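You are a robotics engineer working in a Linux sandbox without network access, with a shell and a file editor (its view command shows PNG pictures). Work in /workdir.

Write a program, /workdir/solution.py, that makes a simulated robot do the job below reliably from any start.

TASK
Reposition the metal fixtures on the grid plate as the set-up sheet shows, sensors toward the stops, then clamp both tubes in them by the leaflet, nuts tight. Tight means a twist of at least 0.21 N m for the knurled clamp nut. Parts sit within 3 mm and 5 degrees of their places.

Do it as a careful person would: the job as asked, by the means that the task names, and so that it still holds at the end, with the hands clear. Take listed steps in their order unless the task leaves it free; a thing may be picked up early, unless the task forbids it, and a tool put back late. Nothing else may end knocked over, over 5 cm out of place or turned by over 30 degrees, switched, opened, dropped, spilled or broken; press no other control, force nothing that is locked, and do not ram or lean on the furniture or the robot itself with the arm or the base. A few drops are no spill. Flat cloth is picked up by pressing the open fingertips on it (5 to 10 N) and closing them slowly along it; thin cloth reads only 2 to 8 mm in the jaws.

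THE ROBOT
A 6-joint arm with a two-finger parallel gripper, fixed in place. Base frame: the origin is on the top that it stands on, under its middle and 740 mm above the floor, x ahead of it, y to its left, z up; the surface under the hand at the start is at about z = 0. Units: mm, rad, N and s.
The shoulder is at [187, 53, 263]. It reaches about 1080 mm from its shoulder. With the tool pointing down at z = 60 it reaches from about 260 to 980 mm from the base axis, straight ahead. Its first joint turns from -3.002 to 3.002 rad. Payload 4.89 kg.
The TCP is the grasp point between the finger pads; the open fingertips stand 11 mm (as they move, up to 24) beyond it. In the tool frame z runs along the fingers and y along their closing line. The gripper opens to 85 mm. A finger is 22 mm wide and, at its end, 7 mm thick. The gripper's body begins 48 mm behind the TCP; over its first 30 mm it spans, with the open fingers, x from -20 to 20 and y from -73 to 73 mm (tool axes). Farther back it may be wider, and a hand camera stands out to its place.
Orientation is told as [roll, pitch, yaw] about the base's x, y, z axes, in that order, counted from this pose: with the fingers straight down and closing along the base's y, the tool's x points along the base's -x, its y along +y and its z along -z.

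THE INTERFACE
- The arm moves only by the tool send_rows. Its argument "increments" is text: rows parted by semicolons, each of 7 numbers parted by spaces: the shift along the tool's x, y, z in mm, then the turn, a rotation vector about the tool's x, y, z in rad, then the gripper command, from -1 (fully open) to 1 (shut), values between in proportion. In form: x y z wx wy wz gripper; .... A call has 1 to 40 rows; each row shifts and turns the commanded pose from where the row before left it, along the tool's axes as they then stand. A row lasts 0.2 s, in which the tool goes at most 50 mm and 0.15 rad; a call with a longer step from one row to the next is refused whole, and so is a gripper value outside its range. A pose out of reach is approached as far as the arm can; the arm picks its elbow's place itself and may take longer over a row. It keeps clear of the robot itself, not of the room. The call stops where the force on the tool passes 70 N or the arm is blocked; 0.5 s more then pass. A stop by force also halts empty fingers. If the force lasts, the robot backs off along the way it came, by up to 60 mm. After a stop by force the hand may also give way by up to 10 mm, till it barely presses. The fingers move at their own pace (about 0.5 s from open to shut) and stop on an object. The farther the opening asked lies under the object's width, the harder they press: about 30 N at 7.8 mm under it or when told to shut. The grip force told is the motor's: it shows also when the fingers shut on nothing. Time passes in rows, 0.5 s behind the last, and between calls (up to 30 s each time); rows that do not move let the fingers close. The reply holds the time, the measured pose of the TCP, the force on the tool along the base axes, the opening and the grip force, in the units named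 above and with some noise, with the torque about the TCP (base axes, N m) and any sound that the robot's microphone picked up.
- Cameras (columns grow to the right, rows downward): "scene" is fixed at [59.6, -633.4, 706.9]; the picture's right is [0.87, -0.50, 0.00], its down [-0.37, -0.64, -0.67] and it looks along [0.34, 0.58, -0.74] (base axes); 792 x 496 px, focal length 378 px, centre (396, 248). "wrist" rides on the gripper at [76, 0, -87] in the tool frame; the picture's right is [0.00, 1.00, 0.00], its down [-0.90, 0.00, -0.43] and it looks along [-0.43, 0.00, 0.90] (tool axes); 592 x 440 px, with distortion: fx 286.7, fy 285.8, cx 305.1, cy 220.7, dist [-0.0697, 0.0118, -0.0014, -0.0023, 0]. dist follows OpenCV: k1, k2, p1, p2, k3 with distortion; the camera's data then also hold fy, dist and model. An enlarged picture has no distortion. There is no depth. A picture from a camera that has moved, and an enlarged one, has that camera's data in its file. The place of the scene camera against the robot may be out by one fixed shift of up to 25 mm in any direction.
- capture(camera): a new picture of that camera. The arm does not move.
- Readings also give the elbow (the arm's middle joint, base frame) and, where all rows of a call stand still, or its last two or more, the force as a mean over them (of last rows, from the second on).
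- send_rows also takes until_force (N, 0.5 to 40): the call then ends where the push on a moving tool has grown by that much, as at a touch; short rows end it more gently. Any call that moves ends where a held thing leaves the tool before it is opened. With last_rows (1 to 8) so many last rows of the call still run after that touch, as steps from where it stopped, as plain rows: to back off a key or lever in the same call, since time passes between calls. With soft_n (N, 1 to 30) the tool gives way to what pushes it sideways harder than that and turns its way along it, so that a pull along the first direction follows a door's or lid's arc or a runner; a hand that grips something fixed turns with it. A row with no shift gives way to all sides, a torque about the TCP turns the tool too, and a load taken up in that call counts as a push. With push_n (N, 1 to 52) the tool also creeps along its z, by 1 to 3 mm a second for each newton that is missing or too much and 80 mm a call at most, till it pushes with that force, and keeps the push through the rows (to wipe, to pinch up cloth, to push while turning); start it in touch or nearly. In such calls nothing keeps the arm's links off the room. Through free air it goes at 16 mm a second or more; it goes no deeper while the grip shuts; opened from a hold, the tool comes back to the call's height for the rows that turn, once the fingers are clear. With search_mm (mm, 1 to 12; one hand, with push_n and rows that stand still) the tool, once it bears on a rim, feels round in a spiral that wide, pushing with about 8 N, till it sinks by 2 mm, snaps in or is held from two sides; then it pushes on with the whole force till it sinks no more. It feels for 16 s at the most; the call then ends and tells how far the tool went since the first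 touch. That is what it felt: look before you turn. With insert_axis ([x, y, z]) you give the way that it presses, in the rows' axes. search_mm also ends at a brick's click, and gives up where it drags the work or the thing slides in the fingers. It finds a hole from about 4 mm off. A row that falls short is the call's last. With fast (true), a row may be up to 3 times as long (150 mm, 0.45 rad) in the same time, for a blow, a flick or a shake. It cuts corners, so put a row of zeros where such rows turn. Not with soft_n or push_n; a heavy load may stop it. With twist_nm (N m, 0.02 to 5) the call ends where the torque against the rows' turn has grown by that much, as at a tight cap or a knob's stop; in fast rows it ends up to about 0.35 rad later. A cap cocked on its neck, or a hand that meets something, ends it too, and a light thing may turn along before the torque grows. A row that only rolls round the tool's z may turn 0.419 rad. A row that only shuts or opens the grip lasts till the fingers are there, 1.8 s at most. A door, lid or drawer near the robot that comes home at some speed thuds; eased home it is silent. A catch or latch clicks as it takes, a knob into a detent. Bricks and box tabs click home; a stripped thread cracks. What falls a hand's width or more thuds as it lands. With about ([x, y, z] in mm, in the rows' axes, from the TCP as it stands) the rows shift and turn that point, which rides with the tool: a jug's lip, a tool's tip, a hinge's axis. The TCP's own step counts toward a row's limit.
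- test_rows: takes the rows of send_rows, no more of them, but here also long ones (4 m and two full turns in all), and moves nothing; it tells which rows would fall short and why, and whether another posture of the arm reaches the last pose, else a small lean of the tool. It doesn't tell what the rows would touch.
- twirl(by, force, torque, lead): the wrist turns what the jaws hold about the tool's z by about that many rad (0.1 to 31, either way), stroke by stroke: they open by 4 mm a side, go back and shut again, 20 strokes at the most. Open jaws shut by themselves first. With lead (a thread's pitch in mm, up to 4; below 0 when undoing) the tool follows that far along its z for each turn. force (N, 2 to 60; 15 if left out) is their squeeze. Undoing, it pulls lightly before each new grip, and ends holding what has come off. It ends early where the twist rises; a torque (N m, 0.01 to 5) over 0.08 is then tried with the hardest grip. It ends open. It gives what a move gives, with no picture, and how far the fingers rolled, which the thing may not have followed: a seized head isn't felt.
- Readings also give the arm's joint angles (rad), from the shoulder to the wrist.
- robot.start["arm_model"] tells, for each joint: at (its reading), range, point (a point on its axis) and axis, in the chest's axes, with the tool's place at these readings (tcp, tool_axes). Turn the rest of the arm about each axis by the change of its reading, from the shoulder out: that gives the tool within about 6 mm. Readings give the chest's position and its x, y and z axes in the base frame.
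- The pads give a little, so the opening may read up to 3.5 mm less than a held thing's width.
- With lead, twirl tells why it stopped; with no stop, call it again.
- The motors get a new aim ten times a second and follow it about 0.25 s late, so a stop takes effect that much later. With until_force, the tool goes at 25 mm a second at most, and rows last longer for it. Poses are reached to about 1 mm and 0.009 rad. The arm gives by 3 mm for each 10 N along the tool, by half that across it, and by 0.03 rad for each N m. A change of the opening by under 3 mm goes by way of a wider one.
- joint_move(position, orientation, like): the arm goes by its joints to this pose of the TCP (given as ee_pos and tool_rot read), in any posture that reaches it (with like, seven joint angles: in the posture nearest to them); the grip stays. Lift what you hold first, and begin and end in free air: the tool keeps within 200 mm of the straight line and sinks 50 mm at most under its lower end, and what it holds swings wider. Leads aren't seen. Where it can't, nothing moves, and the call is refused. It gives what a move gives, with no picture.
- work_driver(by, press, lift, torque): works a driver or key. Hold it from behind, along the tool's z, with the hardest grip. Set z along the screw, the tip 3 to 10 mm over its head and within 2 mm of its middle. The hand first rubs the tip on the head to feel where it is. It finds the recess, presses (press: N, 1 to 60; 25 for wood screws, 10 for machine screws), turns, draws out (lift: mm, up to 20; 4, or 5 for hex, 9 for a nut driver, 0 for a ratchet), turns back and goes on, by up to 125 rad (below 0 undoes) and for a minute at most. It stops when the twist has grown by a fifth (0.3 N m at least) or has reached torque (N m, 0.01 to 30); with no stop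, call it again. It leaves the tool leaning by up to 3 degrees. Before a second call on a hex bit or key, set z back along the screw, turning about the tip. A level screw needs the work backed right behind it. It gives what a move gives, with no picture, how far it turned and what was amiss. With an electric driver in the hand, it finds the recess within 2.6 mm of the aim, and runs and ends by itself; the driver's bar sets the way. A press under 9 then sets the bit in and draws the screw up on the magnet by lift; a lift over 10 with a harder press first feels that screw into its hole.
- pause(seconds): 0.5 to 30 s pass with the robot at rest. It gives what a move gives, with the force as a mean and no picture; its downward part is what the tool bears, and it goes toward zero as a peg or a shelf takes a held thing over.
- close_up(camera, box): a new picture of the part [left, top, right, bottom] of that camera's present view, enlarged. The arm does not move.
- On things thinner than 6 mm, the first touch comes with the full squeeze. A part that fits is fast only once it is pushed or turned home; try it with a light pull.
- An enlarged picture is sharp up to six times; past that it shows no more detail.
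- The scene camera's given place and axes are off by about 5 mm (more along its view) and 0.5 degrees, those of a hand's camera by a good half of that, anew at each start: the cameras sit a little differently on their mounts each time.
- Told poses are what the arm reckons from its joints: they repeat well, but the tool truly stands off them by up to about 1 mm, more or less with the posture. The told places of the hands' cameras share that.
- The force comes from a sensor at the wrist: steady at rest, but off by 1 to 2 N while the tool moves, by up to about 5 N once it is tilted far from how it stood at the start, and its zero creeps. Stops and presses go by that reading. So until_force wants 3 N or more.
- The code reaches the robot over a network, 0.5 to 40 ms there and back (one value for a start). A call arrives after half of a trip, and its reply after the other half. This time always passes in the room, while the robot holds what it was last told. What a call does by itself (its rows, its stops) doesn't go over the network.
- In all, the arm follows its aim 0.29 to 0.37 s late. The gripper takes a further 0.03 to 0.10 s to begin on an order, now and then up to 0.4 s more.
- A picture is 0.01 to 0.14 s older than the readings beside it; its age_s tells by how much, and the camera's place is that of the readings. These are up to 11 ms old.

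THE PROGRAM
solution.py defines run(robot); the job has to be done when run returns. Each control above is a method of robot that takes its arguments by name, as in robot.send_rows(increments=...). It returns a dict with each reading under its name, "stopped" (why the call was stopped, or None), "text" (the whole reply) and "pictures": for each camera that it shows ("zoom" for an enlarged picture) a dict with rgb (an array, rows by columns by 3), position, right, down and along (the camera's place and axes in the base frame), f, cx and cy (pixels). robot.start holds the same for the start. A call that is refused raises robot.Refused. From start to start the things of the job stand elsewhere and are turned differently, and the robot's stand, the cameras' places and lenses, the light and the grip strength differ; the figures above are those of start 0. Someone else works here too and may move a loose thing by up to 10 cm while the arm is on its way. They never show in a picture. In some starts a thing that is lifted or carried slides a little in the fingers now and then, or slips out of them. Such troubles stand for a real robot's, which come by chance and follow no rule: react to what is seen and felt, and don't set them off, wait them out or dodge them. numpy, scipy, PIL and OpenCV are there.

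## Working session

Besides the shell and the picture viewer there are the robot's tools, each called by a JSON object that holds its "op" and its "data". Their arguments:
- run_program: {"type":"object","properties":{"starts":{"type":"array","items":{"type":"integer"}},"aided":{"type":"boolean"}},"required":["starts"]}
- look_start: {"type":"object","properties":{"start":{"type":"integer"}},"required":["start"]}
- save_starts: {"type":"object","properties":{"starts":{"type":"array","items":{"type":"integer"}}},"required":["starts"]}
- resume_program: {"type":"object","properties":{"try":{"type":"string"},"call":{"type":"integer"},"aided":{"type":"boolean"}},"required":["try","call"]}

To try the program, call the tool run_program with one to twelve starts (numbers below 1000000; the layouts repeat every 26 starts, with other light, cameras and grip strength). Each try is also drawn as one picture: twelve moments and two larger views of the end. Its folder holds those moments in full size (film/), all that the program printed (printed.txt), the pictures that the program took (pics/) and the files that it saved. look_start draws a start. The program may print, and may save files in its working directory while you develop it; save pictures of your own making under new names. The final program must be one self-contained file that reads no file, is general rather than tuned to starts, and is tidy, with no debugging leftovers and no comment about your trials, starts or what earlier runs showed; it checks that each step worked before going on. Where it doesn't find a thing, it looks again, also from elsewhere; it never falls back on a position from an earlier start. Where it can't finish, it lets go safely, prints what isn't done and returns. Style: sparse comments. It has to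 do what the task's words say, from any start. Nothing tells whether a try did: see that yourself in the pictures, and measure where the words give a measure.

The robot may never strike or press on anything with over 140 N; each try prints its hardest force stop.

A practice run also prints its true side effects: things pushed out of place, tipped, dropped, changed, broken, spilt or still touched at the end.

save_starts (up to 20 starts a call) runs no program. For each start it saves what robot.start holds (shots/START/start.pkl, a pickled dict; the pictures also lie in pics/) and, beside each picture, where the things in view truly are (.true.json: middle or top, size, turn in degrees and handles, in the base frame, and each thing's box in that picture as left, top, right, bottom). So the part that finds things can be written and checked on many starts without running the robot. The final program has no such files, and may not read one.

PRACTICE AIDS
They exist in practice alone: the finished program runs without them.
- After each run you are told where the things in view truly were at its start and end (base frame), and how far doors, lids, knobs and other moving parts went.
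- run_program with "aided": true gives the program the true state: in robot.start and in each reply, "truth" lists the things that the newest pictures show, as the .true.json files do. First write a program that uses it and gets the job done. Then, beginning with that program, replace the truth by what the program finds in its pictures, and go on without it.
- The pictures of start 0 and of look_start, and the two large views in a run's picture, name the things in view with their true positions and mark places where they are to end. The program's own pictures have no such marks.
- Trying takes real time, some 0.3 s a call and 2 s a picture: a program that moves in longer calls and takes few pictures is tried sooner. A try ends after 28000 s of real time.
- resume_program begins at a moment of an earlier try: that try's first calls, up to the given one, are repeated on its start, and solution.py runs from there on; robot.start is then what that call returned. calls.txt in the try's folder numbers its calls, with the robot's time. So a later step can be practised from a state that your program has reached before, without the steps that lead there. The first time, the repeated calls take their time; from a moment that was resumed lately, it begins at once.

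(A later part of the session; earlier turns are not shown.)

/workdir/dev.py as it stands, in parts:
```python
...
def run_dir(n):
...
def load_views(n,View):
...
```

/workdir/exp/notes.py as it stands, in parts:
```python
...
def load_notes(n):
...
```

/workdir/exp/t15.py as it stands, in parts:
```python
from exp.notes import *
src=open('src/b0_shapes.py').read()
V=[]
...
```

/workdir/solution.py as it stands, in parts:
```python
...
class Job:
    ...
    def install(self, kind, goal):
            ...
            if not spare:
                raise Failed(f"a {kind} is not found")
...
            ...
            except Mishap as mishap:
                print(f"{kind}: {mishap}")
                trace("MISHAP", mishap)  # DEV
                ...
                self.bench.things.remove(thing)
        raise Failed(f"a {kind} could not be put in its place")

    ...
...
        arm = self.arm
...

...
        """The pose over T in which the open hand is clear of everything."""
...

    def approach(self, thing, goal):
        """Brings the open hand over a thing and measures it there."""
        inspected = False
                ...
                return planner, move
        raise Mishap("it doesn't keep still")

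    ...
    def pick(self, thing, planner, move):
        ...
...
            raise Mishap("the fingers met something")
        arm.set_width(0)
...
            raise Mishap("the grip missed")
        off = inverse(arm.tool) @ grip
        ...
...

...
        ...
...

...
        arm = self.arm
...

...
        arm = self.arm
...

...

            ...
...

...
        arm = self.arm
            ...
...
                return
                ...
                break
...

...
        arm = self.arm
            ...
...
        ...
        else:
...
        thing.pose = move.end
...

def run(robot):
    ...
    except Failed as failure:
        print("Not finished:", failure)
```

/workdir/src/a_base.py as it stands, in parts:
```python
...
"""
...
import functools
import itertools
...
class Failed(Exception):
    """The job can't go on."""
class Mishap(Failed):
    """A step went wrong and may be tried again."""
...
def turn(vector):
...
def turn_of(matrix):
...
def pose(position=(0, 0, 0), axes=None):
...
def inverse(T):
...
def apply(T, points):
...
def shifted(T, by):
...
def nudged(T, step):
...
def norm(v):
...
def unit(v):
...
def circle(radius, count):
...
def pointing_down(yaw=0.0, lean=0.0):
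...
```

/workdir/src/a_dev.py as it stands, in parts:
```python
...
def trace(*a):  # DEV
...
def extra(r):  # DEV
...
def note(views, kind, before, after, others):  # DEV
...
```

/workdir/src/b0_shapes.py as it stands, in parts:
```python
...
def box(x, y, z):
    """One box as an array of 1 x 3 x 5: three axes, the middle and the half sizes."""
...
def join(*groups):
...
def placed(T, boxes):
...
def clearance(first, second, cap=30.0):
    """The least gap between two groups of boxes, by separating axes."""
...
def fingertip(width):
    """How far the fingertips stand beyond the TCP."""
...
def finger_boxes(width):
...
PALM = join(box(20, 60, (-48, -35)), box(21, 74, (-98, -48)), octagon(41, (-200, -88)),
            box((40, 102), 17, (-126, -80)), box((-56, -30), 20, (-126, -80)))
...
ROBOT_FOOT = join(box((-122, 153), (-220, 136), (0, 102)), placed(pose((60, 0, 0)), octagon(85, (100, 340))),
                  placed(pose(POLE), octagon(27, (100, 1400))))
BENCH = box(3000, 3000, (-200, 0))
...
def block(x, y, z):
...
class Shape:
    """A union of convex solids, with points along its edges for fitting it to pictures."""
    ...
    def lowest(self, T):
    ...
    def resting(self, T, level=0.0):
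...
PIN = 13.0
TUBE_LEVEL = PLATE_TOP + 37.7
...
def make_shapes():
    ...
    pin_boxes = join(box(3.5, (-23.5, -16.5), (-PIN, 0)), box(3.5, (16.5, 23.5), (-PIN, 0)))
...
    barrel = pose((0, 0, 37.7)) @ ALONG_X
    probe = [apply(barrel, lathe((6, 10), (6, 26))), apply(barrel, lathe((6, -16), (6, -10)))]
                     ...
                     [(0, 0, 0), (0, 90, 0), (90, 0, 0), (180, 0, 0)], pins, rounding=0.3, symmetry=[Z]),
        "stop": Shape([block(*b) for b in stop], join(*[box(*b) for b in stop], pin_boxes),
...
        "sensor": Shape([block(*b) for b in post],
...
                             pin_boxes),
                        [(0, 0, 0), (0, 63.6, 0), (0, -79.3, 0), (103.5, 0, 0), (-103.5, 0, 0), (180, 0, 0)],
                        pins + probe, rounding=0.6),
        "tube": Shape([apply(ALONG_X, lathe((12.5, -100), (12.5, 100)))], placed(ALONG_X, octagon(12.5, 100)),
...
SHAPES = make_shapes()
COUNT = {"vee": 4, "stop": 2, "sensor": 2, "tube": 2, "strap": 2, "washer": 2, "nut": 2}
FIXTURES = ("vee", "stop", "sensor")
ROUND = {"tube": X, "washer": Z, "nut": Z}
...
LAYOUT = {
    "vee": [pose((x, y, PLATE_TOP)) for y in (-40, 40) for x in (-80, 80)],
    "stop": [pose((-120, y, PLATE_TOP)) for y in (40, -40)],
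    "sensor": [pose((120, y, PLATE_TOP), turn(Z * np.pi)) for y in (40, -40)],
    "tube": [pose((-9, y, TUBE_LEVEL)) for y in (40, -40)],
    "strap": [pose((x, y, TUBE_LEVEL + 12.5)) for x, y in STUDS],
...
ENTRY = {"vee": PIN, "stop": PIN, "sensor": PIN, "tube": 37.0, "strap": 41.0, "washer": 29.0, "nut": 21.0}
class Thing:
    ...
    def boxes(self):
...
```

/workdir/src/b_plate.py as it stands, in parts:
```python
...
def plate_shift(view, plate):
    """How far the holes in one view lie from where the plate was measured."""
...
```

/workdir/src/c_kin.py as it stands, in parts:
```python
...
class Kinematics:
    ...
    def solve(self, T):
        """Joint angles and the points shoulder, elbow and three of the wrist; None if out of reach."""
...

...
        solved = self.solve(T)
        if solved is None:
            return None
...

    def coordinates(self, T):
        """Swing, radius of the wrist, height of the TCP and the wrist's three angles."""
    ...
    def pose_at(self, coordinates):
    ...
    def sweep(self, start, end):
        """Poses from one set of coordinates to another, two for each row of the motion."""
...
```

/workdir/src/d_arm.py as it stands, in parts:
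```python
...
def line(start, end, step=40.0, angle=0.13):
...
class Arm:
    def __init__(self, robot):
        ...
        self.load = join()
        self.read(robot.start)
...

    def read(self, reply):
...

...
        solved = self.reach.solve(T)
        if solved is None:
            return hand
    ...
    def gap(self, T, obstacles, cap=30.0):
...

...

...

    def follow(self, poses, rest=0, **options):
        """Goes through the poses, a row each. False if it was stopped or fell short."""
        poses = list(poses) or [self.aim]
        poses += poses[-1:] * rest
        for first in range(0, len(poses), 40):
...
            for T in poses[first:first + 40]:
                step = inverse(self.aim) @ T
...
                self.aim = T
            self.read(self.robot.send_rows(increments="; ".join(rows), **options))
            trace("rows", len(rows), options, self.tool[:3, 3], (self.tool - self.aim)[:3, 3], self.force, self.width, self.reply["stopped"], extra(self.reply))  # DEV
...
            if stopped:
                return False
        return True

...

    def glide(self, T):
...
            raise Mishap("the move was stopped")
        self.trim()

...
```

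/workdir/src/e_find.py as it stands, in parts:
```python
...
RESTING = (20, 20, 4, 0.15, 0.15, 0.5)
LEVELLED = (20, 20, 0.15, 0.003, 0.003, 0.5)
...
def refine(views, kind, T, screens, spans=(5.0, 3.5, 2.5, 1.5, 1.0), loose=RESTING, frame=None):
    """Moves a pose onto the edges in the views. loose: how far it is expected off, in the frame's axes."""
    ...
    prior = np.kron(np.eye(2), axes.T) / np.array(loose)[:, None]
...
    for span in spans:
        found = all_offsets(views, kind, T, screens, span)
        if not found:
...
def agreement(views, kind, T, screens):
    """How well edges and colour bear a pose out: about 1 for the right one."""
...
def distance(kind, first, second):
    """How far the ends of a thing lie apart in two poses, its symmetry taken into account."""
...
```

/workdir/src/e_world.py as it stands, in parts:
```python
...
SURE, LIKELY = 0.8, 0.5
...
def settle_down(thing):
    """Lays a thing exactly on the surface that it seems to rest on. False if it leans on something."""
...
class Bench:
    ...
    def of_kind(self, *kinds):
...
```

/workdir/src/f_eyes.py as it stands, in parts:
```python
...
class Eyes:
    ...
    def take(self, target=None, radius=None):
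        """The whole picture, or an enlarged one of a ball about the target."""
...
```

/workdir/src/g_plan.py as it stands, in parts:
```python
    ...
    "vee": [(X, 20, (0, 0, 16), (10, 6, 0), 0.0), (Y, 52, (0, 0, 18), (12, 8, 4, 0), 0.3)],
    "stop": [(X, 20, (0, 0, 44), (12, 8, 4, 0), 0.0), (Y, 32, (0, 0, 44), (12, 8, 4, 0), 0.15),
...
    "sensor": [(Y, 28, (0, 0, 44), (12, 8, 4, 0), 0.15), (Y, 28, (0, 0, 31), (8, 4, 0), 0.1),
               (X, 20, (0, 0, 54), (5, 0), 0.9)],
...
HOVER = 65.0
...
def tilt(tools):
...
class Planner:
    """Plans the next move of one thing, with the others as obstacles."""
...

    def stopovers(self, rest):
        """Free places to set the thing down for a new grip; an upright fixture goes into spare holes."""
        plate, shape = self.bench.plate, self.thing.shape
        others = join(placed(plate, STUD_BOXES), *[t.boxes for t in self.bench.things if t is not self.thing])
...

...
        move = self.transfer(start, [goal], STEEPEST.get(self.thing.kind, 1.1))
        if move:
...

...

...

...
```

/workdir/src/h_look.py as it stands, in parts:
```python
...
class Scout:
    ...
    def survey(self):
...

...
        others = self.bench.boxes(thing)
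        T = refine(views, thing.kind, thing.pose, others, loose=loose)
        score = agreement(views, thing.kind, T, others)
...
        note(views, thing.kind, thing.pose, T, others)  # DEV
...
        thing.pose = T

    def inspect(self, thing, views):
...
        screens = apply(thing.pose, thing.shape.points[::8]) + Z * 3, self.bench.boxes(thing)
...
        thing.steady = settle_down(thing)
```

```bash
cd /workdir
cat > /tmp/e.py <<'E'
from sub import sub
f='src/b0_shapes.py'
sub(f,'''    post = [block(10, 26, (0, 12)), block(10, 15, (12, 62))]
    post_boxes = join(box(10, 26, (0, 12)), box(10, 15, (12, 62)))
''','''    stop, post = ([(10, 26, (0, 12)), (10, half, (12, 62))] for half in (16, 14))
''')
sub(f,'''Shape(post, join(post_boxes, pin_boxes), [(0, 0, 0), (0, 90, 0), (102.4, 0, 0), (180, 0, 0)],
                      pins, rounding=1.2, symmetry=[Z]),''','''Shape([block(*b) for b in stop], join(*[box(*b) for b in stop], pin_boxes),
                      [(0, 0, 0), (0, 90, 0), (101.3, 0, 0), (180, 0, 0)], pins, rounding=1.2, symmetry=[Z]),''')
sub(f,'''Shape(post, join(post_boxes, box((-16, 26), 6, (31.7, 43.7)), box((10, 14), 10, (29, 46.4)),
                                   pin_boxes),
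''','''Shape([block(*b) for b in post],
                        join(*[box(*b) for b in post], box((-16, 26), 6, (31.7, 43.7)), box((10, 14), 10, (29, 46.4)),
                             pin_boxes),
''')
sub(f,'(102.4, 0, 0), (-102.4, 0, 0)','(103.5, 0, 0), (-103.5, 0, 0)')
sub(f,'pins + probe, rounding=1.2','pins + probe, rounding=0.6')
sub(f,'ROBOT_FOOT = ','POLE = np.array([-88.0, -167.0, 0.0])\nROBOT_FOOT = ')
sub(f,'pose((-88, -167, 0))','pose(POLE)')
sub(f,'(-8.6, y, TUBE_LEVEL)','(-9, y, TUBE_LEVEL)')
f='src/g_plan.py'
sub(f,'''(Y, 30, (0, 0, 44), (12, 8, 4, 0), 0.15),
             (Y, 30, (0, 0, 31), (8, 4, 0), 0.0), (Y, 30, (0, 0, 56), (8, 4), 0.6)],
    "sensor": [(Y, 30, (0, 0, 44), (12, 8, 4, 0), 0.15), (Y, 30, (0, 0, 31)''','''(Y, 32, (0, 0, 44), (12, 8, 4, 0), 0.15),
             (Y, 32, (0, 0, 31), (8, 4, 0), 0.0), (Y, 32, (0, 0, 56), (8, 4), 0.6)],
    "sensor": [(Y, 28, (0, 0, 44), (12, 8, 4, 0), 0.15), (Y, 28, (0, 0, 31)''')
sub(f,'''    def next_move(self, goal):
        start, rests = self.thing.pose, self.thing.shape.rests
''','''    def next_move(self, start, goal):
        rests = self.thing.shape.rests
''')
sub(f,'''    def stopovers(self, rest):
        """Free places to set the thing down for a new grip; an upright fixture goes into spare holes."""
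''','''    def stopovers(self, rest):
        """Free places to set the thing down for a new grip; an upright fixture goes into spare holes."""
''')
s=open(f).read().rstrip('\n')+'''

    def dragging(self, goal):
        """For a hemmed-in thing: a pose of the shut fingers on its top, and a shift that frees it."""
        thing, beside = self.thing, self.obstacles[1:]
        top = np.r_[thing.middle[:2], apply(thing.pose, thing.shape.corners)[:, 2].max() + fingertip(0)]
        tools = np.array([pose(top, pointing_down(yaw * np.pi / 6, lean)) for yaw in range(12) for lean in (0, 0.25, -0.25)])
        _, index = self.best_tool(tools + pose(Z * 3) - pose(), 0)

        def gap(shift):
            return clearance(placed(pose(shift), thing.boxes), beside)

        for shift in sorted(np.vstack([circle(r, 16) for r in (12, 24, 48)]), key=lambda s: 0.1 * norm(s) - gap(s))[:12]:
            if (index is not None and all(gap(shift * k / 4) > min(gap(0 * Z), 1) - 1 for k in range(1, 5))
                    and self.next_move(shifted(thing.pose, shift), goal)):
                return tools[index], shift
        raise Mishap("there is no room to grip it")


'''
open(f,'w').write(s)
f='src/c_kin.py'
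sub(f,'''    def joints(self, T):
        """Joint angles if the pose is reached with room to spare, else None."""
        solved = self.solve(T)
        if solved is None:
            return None
        q = solved[0]
        spare = np.array([0.05, 0.05, 0.17, 0.05, 0.05, 0.06])
        fine = np.all(q > self.limits[:, 0] + spare) and np.all(q < self.limits[:, 1] - spare)
        return q if fine and 0.45 < q[4] < np.pi - 0.45 else None
''','''    def joints(self, T, spare=1.0):
        """Joint angles if the pose is reached clear of the robot itself, with room to spare; else None."""
        solved = self.solve(T)
        if solved is None:
            return None
        q, (_, elbow, first, _, third) = solved
        forearm = elbow + (first - elbow) * np.arange(8)[:, None] / 7
        gap = min((norm((forearm - POLE)[:, :2]) - (90, 90, 90, 72, 72, 72, 72, 96)).min(),
                  norm((third - self.root)[:2]) - 255, norm((T[:3, 3] - self.root)[:2]) - 200)
        left = np.minimum(q - self.limits[:, 0], self.limits[:, 1] - q) - spare * np.array([5, 5, 17, 5, 5, 6]) / 100
        return q if gap > 6 * spare and left.min() > 0 and np.sin(q[4]) > 0.35 + 0.1 * spare else None
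''')
f='src/d_arm.py'
s=open(f).read()
s=s[:s.index('    def follow(')]+'''    def lose_track(self):
        self.aim, self.doubt = self.tool, np.full(6, 4.0)

    def trim(self):
        """Draws the estimate of the commanded pose toward a reading in free air; readings scatter about it."""
        gain = self.doubt / (self.doubt + 1)
        self.aim = nudged(self.aim, gain * np.r_[(self.tool - self.aim)[:3, 3], turn_of(self.tool @ inverse(self.aim))])
        self.doubt = gain + 0.01

    def follow(self, poses, rest=0, **options):
        """Goes through the poses, a row each. False if it was stopped or fell short."""
        poses = list(poses) or [self.aim]
        poses += poses[-1:] * rest
        for first in range(0, len(poses), 40):
            rows, start = [], self.aim
            for T in poses[first:first + 40]:
                step = inverse(self.aim) @ T
                rows.append(" ".join(f"{v:.6f}" for v in (*step[:3, 3], *turn_of(step), self.grip)))
                self.aim = T
            self.read(self.robot.send_rows(increments="; ".join(rows), **options))
            trace("rows", len(rows), options, self.tool[:3, 3], (self.tool - self.aim)[:3, 3], self.force, self.width, self.reply["stopped"], extra(self.reply))  # DEV
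            stopped = self.reply["stopped"] or "out of reach" in self.reply["text"]
            if stopped and "until_force" in options:
                way = unit((self.aim - start)[:3, 3])
                self.aim = shifted(self.aim, way * (way @ (self.tool - self.aim)[:3, 3]))
                self.doubt[:3] += way ** 2
            if "push_n" in options or norm((self.tool - self.aim)[:3, 3]) > 4 or (stopped and not options):
                self.lose_track()
            if stopped:
                return False
        return True

    def feel(self, shift, force, step=3.0):
        """A guarded move. False if it met something."""
        return self.follow(line(self.aim, shifted(self.aim, shift), step), until_force=force)

    def glide(self, T):
        if not self.follow(line(self.aim, T, 20.0)):
            raise Mishap("the move was stopped")
        self.trim()

    def set_width(self, width):
        self.grip = float(np.clip(1 - width / 42.5, -1, 1))
        self.follow([], rest=1)

    def route(self, start, end, obstacles, margin=14.0):
        """The lowest path that rises, swings about the base and sinks clear of the obstacles."""
        a, b = self.reach.coordinates(start), self.reach.coordinates(end)
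        if a is None or b is None:
            return None
        ends = [min(margin, self.gap(T, obstacles)) - 1.5 for T in (start, end)]
        for rise, least_swing in itertools.product((0, 20, 40, 60, 80, 100, 130, 160, 200, 250, 310), (-np.pi, -1.8)):
            up, over = a.copy(), b.copy()
            for corner in (up, over):
                corner[0], corner[2] = max(corner[0], least_swing), max(corner[2], min(a[2], b[2]) + rise)
            path = []
            for leg, least in (((up, over), margin), ((a, up), ends[0]), ((over, b), ends[1])):
                poses = self.reach.sweep(*leg)
                if not all(self.reach.joints(T, -0.5) is not None and self.gap(T, obstacles, margin + 1) > least
                           for T in poses):
                    break
                path.append(poses[1::2] + poses[-1:])
            else:
                return path[1] + path[0] + path[2]
        return None

    def travel(self, T, obstacles):
        path = self.route(self.aim, T, obstacles)
        if path is None:
            via = self.reach.pose_at((-1.0, 480, 300, 0, np.pi / 2, 0))
            legs = self.route(self.aim, via, obstacles), self.route(via, T, obstacles)
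            if None in legs:
                raise Mishap("there is no clear path")
            path = legs[0] + legs[1]
        if not self.follow(path, rest=2):
            raise Mishap("the move was stopped")
        self.trim()


'''
s=s.replace('''        self.read(robot.start)
        self.aim = self.tool
''','''        self.read(robot.start)
        self.lose_track()
''').replace('''        return clearance(join(self.boxes(T), placed(T, self.load)), obstacles, cap)''','''        width = 85.0 if self.grip == -1 else self.width
        return clearance(join(self.boxes(T, width), placed(T, self.load)), obstacles, cap)''').replace('''    def boxes(self, T, width=None, links=True):
        hand = placed(T, join(finger_boxes(self.width if width is None else width), PALM))
        solved = self.reach.solve(T) if links else None
''','''    def boxes(self, T, width=85.0):
        hand = placed(T, join(finger_boxes(width), PALM))
        solved = self.reach.solve(T)
''')
open(f,'w').write(s)
E
./py /tmp/e.py
cat > src/i_job.py <<'E'
# ---------------------------------------------------------------- the job

THREAD_PITCH = 3.0
TIGHT = 0.35
HELD = (0.7, 1.5, 0.4, 0.004, 0.008, 0.008)
SLIPPED = (3.0, 1.5, 5.0, 0.004, 0.2, 0.008)


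class Job:
    def __init__(self, robot):
        self.robot = robot
        self.arm = Arm(robot)
        self.scout = Scout(robot, self.arm)
        self.eyes = self.scout.eyes
        self.held = None
        self.done = []

    @property
    def bench(self):
        return self.scout.bench

    def run(self):
        self.scout.survey()
        for kind, places in LAYOUT.items():
            for place in places:
                self.install(kind, self.bench.plate @ place)

    def install(self, kind, goal):
        last_seen = None
        for _ in range(12):
            if len(self.bench.of_kind(kind)) < COUNT[kind]:
                self.scout.find_again(kind, last_seen)
            spare = [t for t in self.bench.of_kind(kind) if t not in self.done]
            if not spare:
                raise Failed(f"a {kind} is not found")
            thing = min(spare, key=lambda t: norm(t.middle - (goal[:3, 3] if last_seen is None else last_seen)))
            trace("=====", kind, apply(inverse(self.bench.plate), goal[:3, 3]), "from", apply(inverse(self.bench.plate), thing.middle), "t", self.arm.reply.get("t"))  # DEV
            try:
                planner, move = self.approach(thing, goal)
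                self.pick(thing, planner, move)
                if self.put(thing, planner, move) and move.final:
                    self.done.append(thing)
                    return
                last_seen = thing.middle
            except Mishap as mishap:
                print(f"{kind}: {mishap}")
                trace("MISHAP", mishap)  # DEV
                self.free_hand(thing)
                last_seen = thing.middle
                self.bench.things.remove(thing)
        raise Failed(f"a {kind} could not be put in its place")

    def hold(self, thing, held):
        self.held = held
        self.arm.load = join() if held is None else placed(held, thing.shape.boxes)

    def free_hand(self, thing):
        """Sets down what the hand still holds and lifts the hand clear."""
        arm = self.arm
        if self.held is not None:
            arm.follow([], rest=2)
            if arm.width > 5:
                arm.feel(Z * 45, 25, 5.0)
                rest = thing.shape.resting(pose(axes=(arm.tool @ self.held)[:3, :3]))
                planner = Planner(arm, self.bench, thing)
                tools = np.array([shifted(T, Z * 25) @ inverse(self.held) for T in planner.stopovers(rest)])
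                with contextlib.suppress(Mishap):
                    arm.travel(tools[planner.best_tool(tools, arm.width)[1] or 0], planner.obstacles)
                arm.feel(-Z * arm.aim[2, 3], 6, 4.0)
            thing.pose = arm.tool @ self.held
            self.hold(thing, None)
        if arm.grip == 1:
            arm.set_width(arm.width + 8)
        arm.follow(line(arm.aim, shifted(arm.aim, Z * np.clip(170 - arm.aim[2, 3], 0, 85))))
        arm.set_width(85)

    def hover(self, thing, T):
        """The pose over T in which the open hand is clear of everything."""
        obstacles = self.bench.boxes()
        poses = [shifted(T, Z * (max(HOVER, 0.94 * thing.shape.radius) + extra)) for extra in (0, 15, 30, 50, 70)]
        poses = poses[:1] + [above for above in poses[1:] if self.arm.reach.joints(above) is not None]
        return max(poses, key=lambda above: clearance(self.arm.boxes(above), obstacles, 15.0))

    def approach(self, thing, goal):
        """Brings the open hand over a thing and measures it there."""
        inspected = False
        for _ in range(5):
            planner, planned = Planner(self.arm, self.bench, thing), thing.pose
            move = planner.next_move(planned, goal)
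            if move is None:
                if inspected:
                    self.drag(thing, *planner.dragging(goal))
                self.scout.inspect(thing, [])
                inspected = True
                continue
            grip = planned @ move.turned @ move.grasp.tool
            trace("plan w", move.grasp.width, "cost", move.grasp.cost, "tilts", np.degrees(tilt(grip)), np.degrees(tilt(move.end @ move.grasp.tool)), move.final, thing.steady)  # DEV
            self.arm.travel(self.hover(thing, grip), self.bench.boxes())
            views = [self.eyes.take(thing.middle, thing.shape.radius + 15)]
            self.scout.measure(thing, views, LEVELLED if thing.steady or inspected else RESTING)
            if not (thing.steady or inspected):
                self.scout.inspect(thing, views)
                inspected = True
            elif distance(thing.kind, planned, thing.pose) < 4.0:
                return planner, move
        raise Mishap("it doesn't keep still")

    def drag(self, thing, T, shift):
        arm = self.arm
        arm.travel(self.hover(thing, T), self.bench.boxes())
        arm.set_width(0)
        arm.glide(shifted(T, Z * 8))
        arm.feel(-Z * 20, 5)
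        arm.follow([arm.aim] * 4 + line(arm.aim, shifted(arm.aim, shift), 2.0), push_n=7)
        thing.pose = shifted(thing.pose, shift)
        arm.glide(self.hover(thing, arm.aim))
        arm.set_width(85)

    @staticmethod
    def opening(planner, T, width):
        roomy = (width + extra for extra in (18, 13, 9) if planner.room(shifted(T, Z * 5), width, width + extra) > 3)
        return next(roomy, width + 6)

    def pick(self, thing, planner, move):
        arm, width = self.arm, move.grasp.width
        grip = thing.pose @ move.turned @ move.grasp.tool
        arm.set_width(self.opening(planner, grip, width))
        top = apply(thing.pose, thing.shape.corners)[:, 2].max()
        drop = top + 12 - apply(grip, [(x, 0, fingertip(width)) for x in (-11, 11)])[:, 2].min()
        arm.glide(shifted(grip, Z * drop))
        if not arm.feel(grip[:3, 3] - arm.aim[:3, 3], 8, 4.0) and arm.tool[2, 3] > grip[2, 3] + 2:
            raise Mishap("the fingers met something")
        arm.set_width(0)
        if not width - 5 < arm.width < width + 2:
            raise Mishap("the grip missed")
        off = inverse(arm.tool) @ grip
        trace("gripped", arm.width, off[:3, 3], np.degrees(turn_of(off)))  # DEV
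        if not arm.feel(Z * 20, 30, 5.0):
            raise Mishap("it didn't come along")
        self.hold(thing, pose(off[:3, 3] * (1, 0, 1), turn(turn_of(off) * Y)) @ inverse(move.grasp.tool))

    def sight(self, thing, place):
        """From one picture of the held thing and the holes: the pose of the tool that seats it."""
        tool, kind = self.arm.tool, thing.kind
        T = tool @ self.held
        middle = apply(T, thing.shape.middle)
        views = [self.eyes.take(middle - Z * 10, 70 if kind in FIXTURES else None)]
        others = self.bench.boxes(thing)
        side = unit(tool[:3, 1] * (1, 1, 0))
        frame = pose(axes=np.c_[np.cross(side, Z), side, Z])
        pads = apply(tool, Z * 12)
        fits = [(0.12, refine(views, kind, T, others, (2.5, 1.5, 1.0), HELD, frame))]
        for sunk, swung in itertools.product((0, 6), (0, -0.15, 0.15)):
            start = pose(pads - Z * sunk, turn(side * swung)) @ shifted(T, -pads)
            fits.append((0.0, refine(views, kind, start, others, loose=SLIPPED, frame=frame)))
        score, seen = max(((bonus + agreement(views, kind, fit, others), fit) for bonus, fit in fits), key=lambda f: f[0])
        shift = plate_shift(views[0], self.bench.plate)
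        trace("in hand", views[0].n, np.array([agreement(views, kind, f, others) for _, f in fits]), (apply(seen, thing.shape.middle) - middle) @ frame[:3, :3], np.degrees(turn_of(seen @ inverse(T))) @ frame[:3, :3], "plate", shift @ frame[:3, :3])  # DEV
        note(views, kind, T, seen, others)  # DEV
        if score < LIKELY:
            raise Mishap("it has shifted in the fingers")
        self.hold(thing, inverse(tool) @ seen)
        return shifted(place, shift) @ inverse(self.held)

    def line_up(self, thing, target, height):
        """Goes over the target so that the thing's lowest part, not the TCP, is in line."""
        arm = self.arm
        if norm(turn_of(target @ inverse(arm.aim))) > 0.012:
            arm.glide(shifted(target, Z * (height + 4)))
        foot = apply(self.held, -Z * PIN * (thing.kind in FIXTURES))
        arm.glide(pose(apply(target, foot) - arm.tool[:3, :3] @ foot + Z * height, arm.aim[:3, :3]))

    def lower(self, thing, target, entry):
        """Feels a thing down to its seat. False if it sticks on the way."""
        arm = self.arm
        if thing.kind == "tube" and entry:
            self.line_up(thing, shifted(target, self.bench.plate[:3, 0]), entry + 5)
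            if not arm.feel(-Z * (entry - 1), 8):
                return False
            entry = 0.0
        self.line_up(thing, target, entry + 5)

        def left():
            return arm.tool[2, 3] - target[2, 3]

        arm.feel(-Z * (left() + 8), 6 if thing.kind == "nut" or not entry else 10)
        trace("short", (arm.tool - target)[:3, 3], arm.force)  # DEV
        if thing.kind == "nut":
            return True
        if entry and left() > 2.5:
            arm.follow([], rest=1, push_n=12, search_mm=3, insert_axis=[float(v) for v in -arm.aim[2, :3]])
            arm.follow([shifted(arm.aim, Z * 3)])
            arm.lose_track()
            trace("searched", (arm.tool - target)[:3, 3], arm.force)  # DEV
        return left() < 7

    def screw_down(self, seat):
        """Runs a nut down its stud until the asked torque no longer turns it."""
        arm = self.arm
        for _ in range(10):
            arm.read(self.robot.twirl(by=31, force=15, torque=TIGHT, lead=THREAD_PITCH))
            arm.lose_track()
            trace("twirl", (arm.tool - seat)[:3, 3], arm.reply["fingers rolled"], arm.reply["stopped"], extra(arm.reply))  # DEV
            if "torque asked for" in (arm.reply["stopped"] or "") and abs(arm.reply["fingers rolled"]) < 0.15:
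                return
            if arm.tool[2, 3] < seat[2, 3] - 4:
                break
        raise Mishap("it doesn't get tight")

    def put(self, thing, planner, move):
        """Carries the held thing to the end of a move; true if it is then seen there."""
        arm = self.arm
        entry = ENTRY[thing.kind] if move.final or thing.shape.lowest(move.end) > 1 else 0.0
        arm.travel(shifted(move.end, Z * (entry + 16)) @ inverse(self.held), planner.obstacles)
        for _ in range(3):
            target = self.sight(thing, move.end)
            swung = norm(turn_of(target @ inverse(arm.aim)))
            if swung > 0.05 and (thing.kind == "nut" or planner.best_tool(target[None], move.grasp.width)[1] is None):
                raise Mishap("it has turned in the fingers")
            if self.lower(thing, target, entry):
                break
            arm.glide(shifted(arm.aim, Z * (target[2, 3] + entry + 10 - arm.aim[2, 3])))
        else:
            raise Mishap("it doesn't go in")
        thing.pose = move.end
        self.hold(thing, None)
        if thing.kind == "nut" and move.final:
            self.screw_down(target)
        arm.set_width(self.opening(planner, arm.tool, move.grasp.width))
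        arm.glide(self.hover(thing, arm.aim))
        arm.set_width(85)
        view = self.eyes.take(thing.middle, max(thing.shape.radius + 15, 80))
        view.pose = shifted(view.pose, -plate_shift(view, self.bench.plate))
        self.scout.measure(thing, [view], LEVELLED)
        thing.steady = distance(thing.kind, thing.pose, move.end) < 2.5
        trace("placed", thing.steady, distance(thing.kind, thing.pose, move.end))  # DEV
        return thing.steady


def run(robot):
    job = Job(robot)
    try:
        job.run()
    except Failed as failure:
        print("Not finished:", failure)
E
cat > /tmp/e.py <<'E'
from sub import sub
sub('src/a_base.py','import functools','import contextlib\nimport functools')
f='src/h_look.py'
s=open(f).read()
s=s[:s.index('    def confirm(')]+'''    def measure(self, thing, views, loose):
        others = self.bench.boxes(thing)
        T = refine(views, thing.kind, thing.pose, others, loose=loose)
        score = agreement(views, thing.kind, T, others)
        trace("measure", thing.kind, [v.n for v in views], score, apply(T, thing.shape.middle) - thing.middle, np.degrees(turn_of(T @ inverse(thing.pose))))  # DEV
        note(views, thing.kind, thing.pose, T, others)  # DEV
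        if score < LIKELY:
            raise Mishap("it is not seen where it should be")
        thing.pose = T

    def inspect(self, thing, views):
        """Measures a thing from two sides."""
        screens = apply(thing.pose, thing.shape.points[::8]) + Z * 3, self.bench.boxes(thing)
        for _ in range(2 - len(views)):
            views = views + self.look(thing.middle, 190 + 1.2 * thing.shape.radius, thing.shape.radius + 15,
                                      unseen=join(), apart=[v.eye for v in views], screens=screens)
        self.measure(thing, views, RESTING)
        thing.steady = settle_down(thing)


'''
open(f,'w').write(s)
sub('src/e_find.py','''    for span in spans:
        found = all_offsets''','''    if kind in ROUND:
        prior = np.vstack([prior, np.r_[0, 0, 0, 1e3 * T[:3, :3] @ ROUND[kind]]])
    for span in spans:
        found = all_offsets''')
E
./py /tmp/e.py; ./build
cat > exp/t16.py <<'E'
from exp.notes import *
for run in sys.argv[1:]:
    vs=load_views(run,View); log=open(run_dir(run)+'/log.txt').read().split('\n')
    ih=[int(l.split()[3]) for l in log if ' in hand ' in l]
    for ns,k,T,_,others in load_notes(run):
        if ns[0] not in ih: continue
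        v=vs[ns[0]]; w=2*abs(apply(inverse(v.tool),v.hand[0,:,3])[1])-7.5
        if len(v.hand)==8: v.hand=placed(v.tool,join(finger_boxes(w-4),PALM[1:2]))
        side=unit(v.tool[:3,1]*(1,1,0)); F=pose(axes=np.c_[np.cross(side,Z),side,Z]); o=[]
        for sp,lo in(((2.5,1.5,1),HELD),((5,3.5,2.5,1.5,1),SLIPPED)):
            S=refine([v],k,T,others,sp,lo,F); m=SHAPES[k].middle
            o+=['%.2f'%agreement([v],k,S,others),((apply(S,m)-apply(T,m))@F[:3,:3]).round(1),(np.degrees(turn_of(S@inverse(T)))@F[:3,:3])[1].round(1)]
        print(v.n,k,*o)
E
./py exp/t16.py 9_6 9_11
```

```text
1668 solution.py
14 vee 1.15 [-0.2  0.1 -0.1] 0.1 1.16 [-0.2  0.1 -0.1] 0.4
17 vee 1.18 [-0.6 -0.1 -0.2] 0.1 1.13 [-0.5 -0.1 -0.2] 0.4
20 vee 1.23 [ 0.6 -1.3 -0. ] -0.2 1.23 [ 0.6 -1.3 -0.1] -0.6
23 vee 1.24 [ 1.  -1.3  0.3] -0.2 1.25 [ 0.6 -1.3  0.8] -0.8
26 stop 1.56 [-0.5 -0.1  0.2] 0.1 1.58 [-1.  -0.1  0.9] -0.4
29 stop 1.59 [-0.8 -0.   0.1] 0.1 1.60 [-1.2 -0.   0.8] -0.4
32 sensor 1.23 [ 1.1 -1.3 -0.2] -0.5 1.23 [ 1.8 -1.3 -1.2] -0.0
35 sensor 1.22 [ 1.1 -1.1 -0.3] -0.6 1.24 [ 2.  -1.  -1.7] -0.3
38 tube 1.37 [ 0.7 -1.1 -0.1] -0.2 1.37 [ 0.6 -1.1  0.3] -0.9
41 tube 1.52 [ 0.8 -1.  -0.1] -0.4 1.49 [ 0.1 -1.2  1.9] -2.8
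48 strap 1.15 [-0.5 -0.2 -0.3] -0.0 1.03 [-0.2 -0.2 -0.9] -0.7
51 strap 1.18 [-0.7 -0.1 -0.2] 0.1 1.20 [-0.7 -0.1 -0.6] 0.5
54 washer 0.99 [ 0.3 -1.5  0.2] -0.1 0.77 [ 1.2 -1.6 -0.5] 1.0
57 washer 0.73 [-0.2 -0.8 -0.1] -0.0 1.01 [ 3.7 -0.8 -7.2] -13.8
60 washer 0.94 [-0.1 -1.3 -0. ] -0.0 0.97 [-0.1 -1.2 -0.1] 2.6
63 nut 1.04 [ 0.7 -1.2  0.4] -0.0 1.11 [-0.9 -1.4  2.6] 1.1
66 nut 0.96 [ 0.4 -0.8  0.4] -0.1 1.11 [-1.3 -0.9  3. ] 0.1
14 vee 1.11 [-0.2 -1.4  0. ] 0.1 1.11 [-0.3 -1.4  0.1] 0.3
17 vee 1.14 [-0.3 -0.9  0. ] 0.1 1.08 [-0.4 -0.9  0.2] 0.6
20 vee 1.25 [ 0.3  0.8 -0.2] -0.3 1.24 [ 0.7  0.7 -0.7] -0.4
23 vee 1.27 [-0.3  0.5 -0.2] -0.2 1.27 [-0.2  0.5 -0.3] -0.3
26 stop 1.57 [-1.9 -1.2 -0.1] 0.2 1.58 [-2.3 -1.2  0.3] -0.1
30 stop 1.57 [-2.5 -0.9 -0.3] 0.1 1.58 [-2.7 -0.9 -0.1] -0.1
33 sensor 1.23 [ 1.6  0.6 -0.3] -1.0 1.28 [ 2.6  0.6 -1.8] -0.6
36 sensor 1.25 [ 0.8  0.7 -0.4] -0.8 1.28 [ 1.6  0.8 -1.7] -0.5
41 tube 1.18 [ 0.7  1.  -0.1] -0.2 1.19 [ 0.9  1.  -0. ] -0.1
44 tube 1.40 [0.1 0.4 0. ] -0.1 1.38 [-1.   0.6  1.7] -2.7
47 strap 0.98 [ 0.  -0.7 -0.2] -0.1 1.00 [ 0.6 -0.7 -0.8] -1.8
77 strap 0.98 [ 0.1 -1.2 -0.3] 0.0 0.99 [ 0.2 -1.1 -1.3] 0.3
105 strap 1.11 [ 1.3 -1.  -0.2] 0.1 1.15 [ 1.4 -1.  -1.2] 0.8
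```

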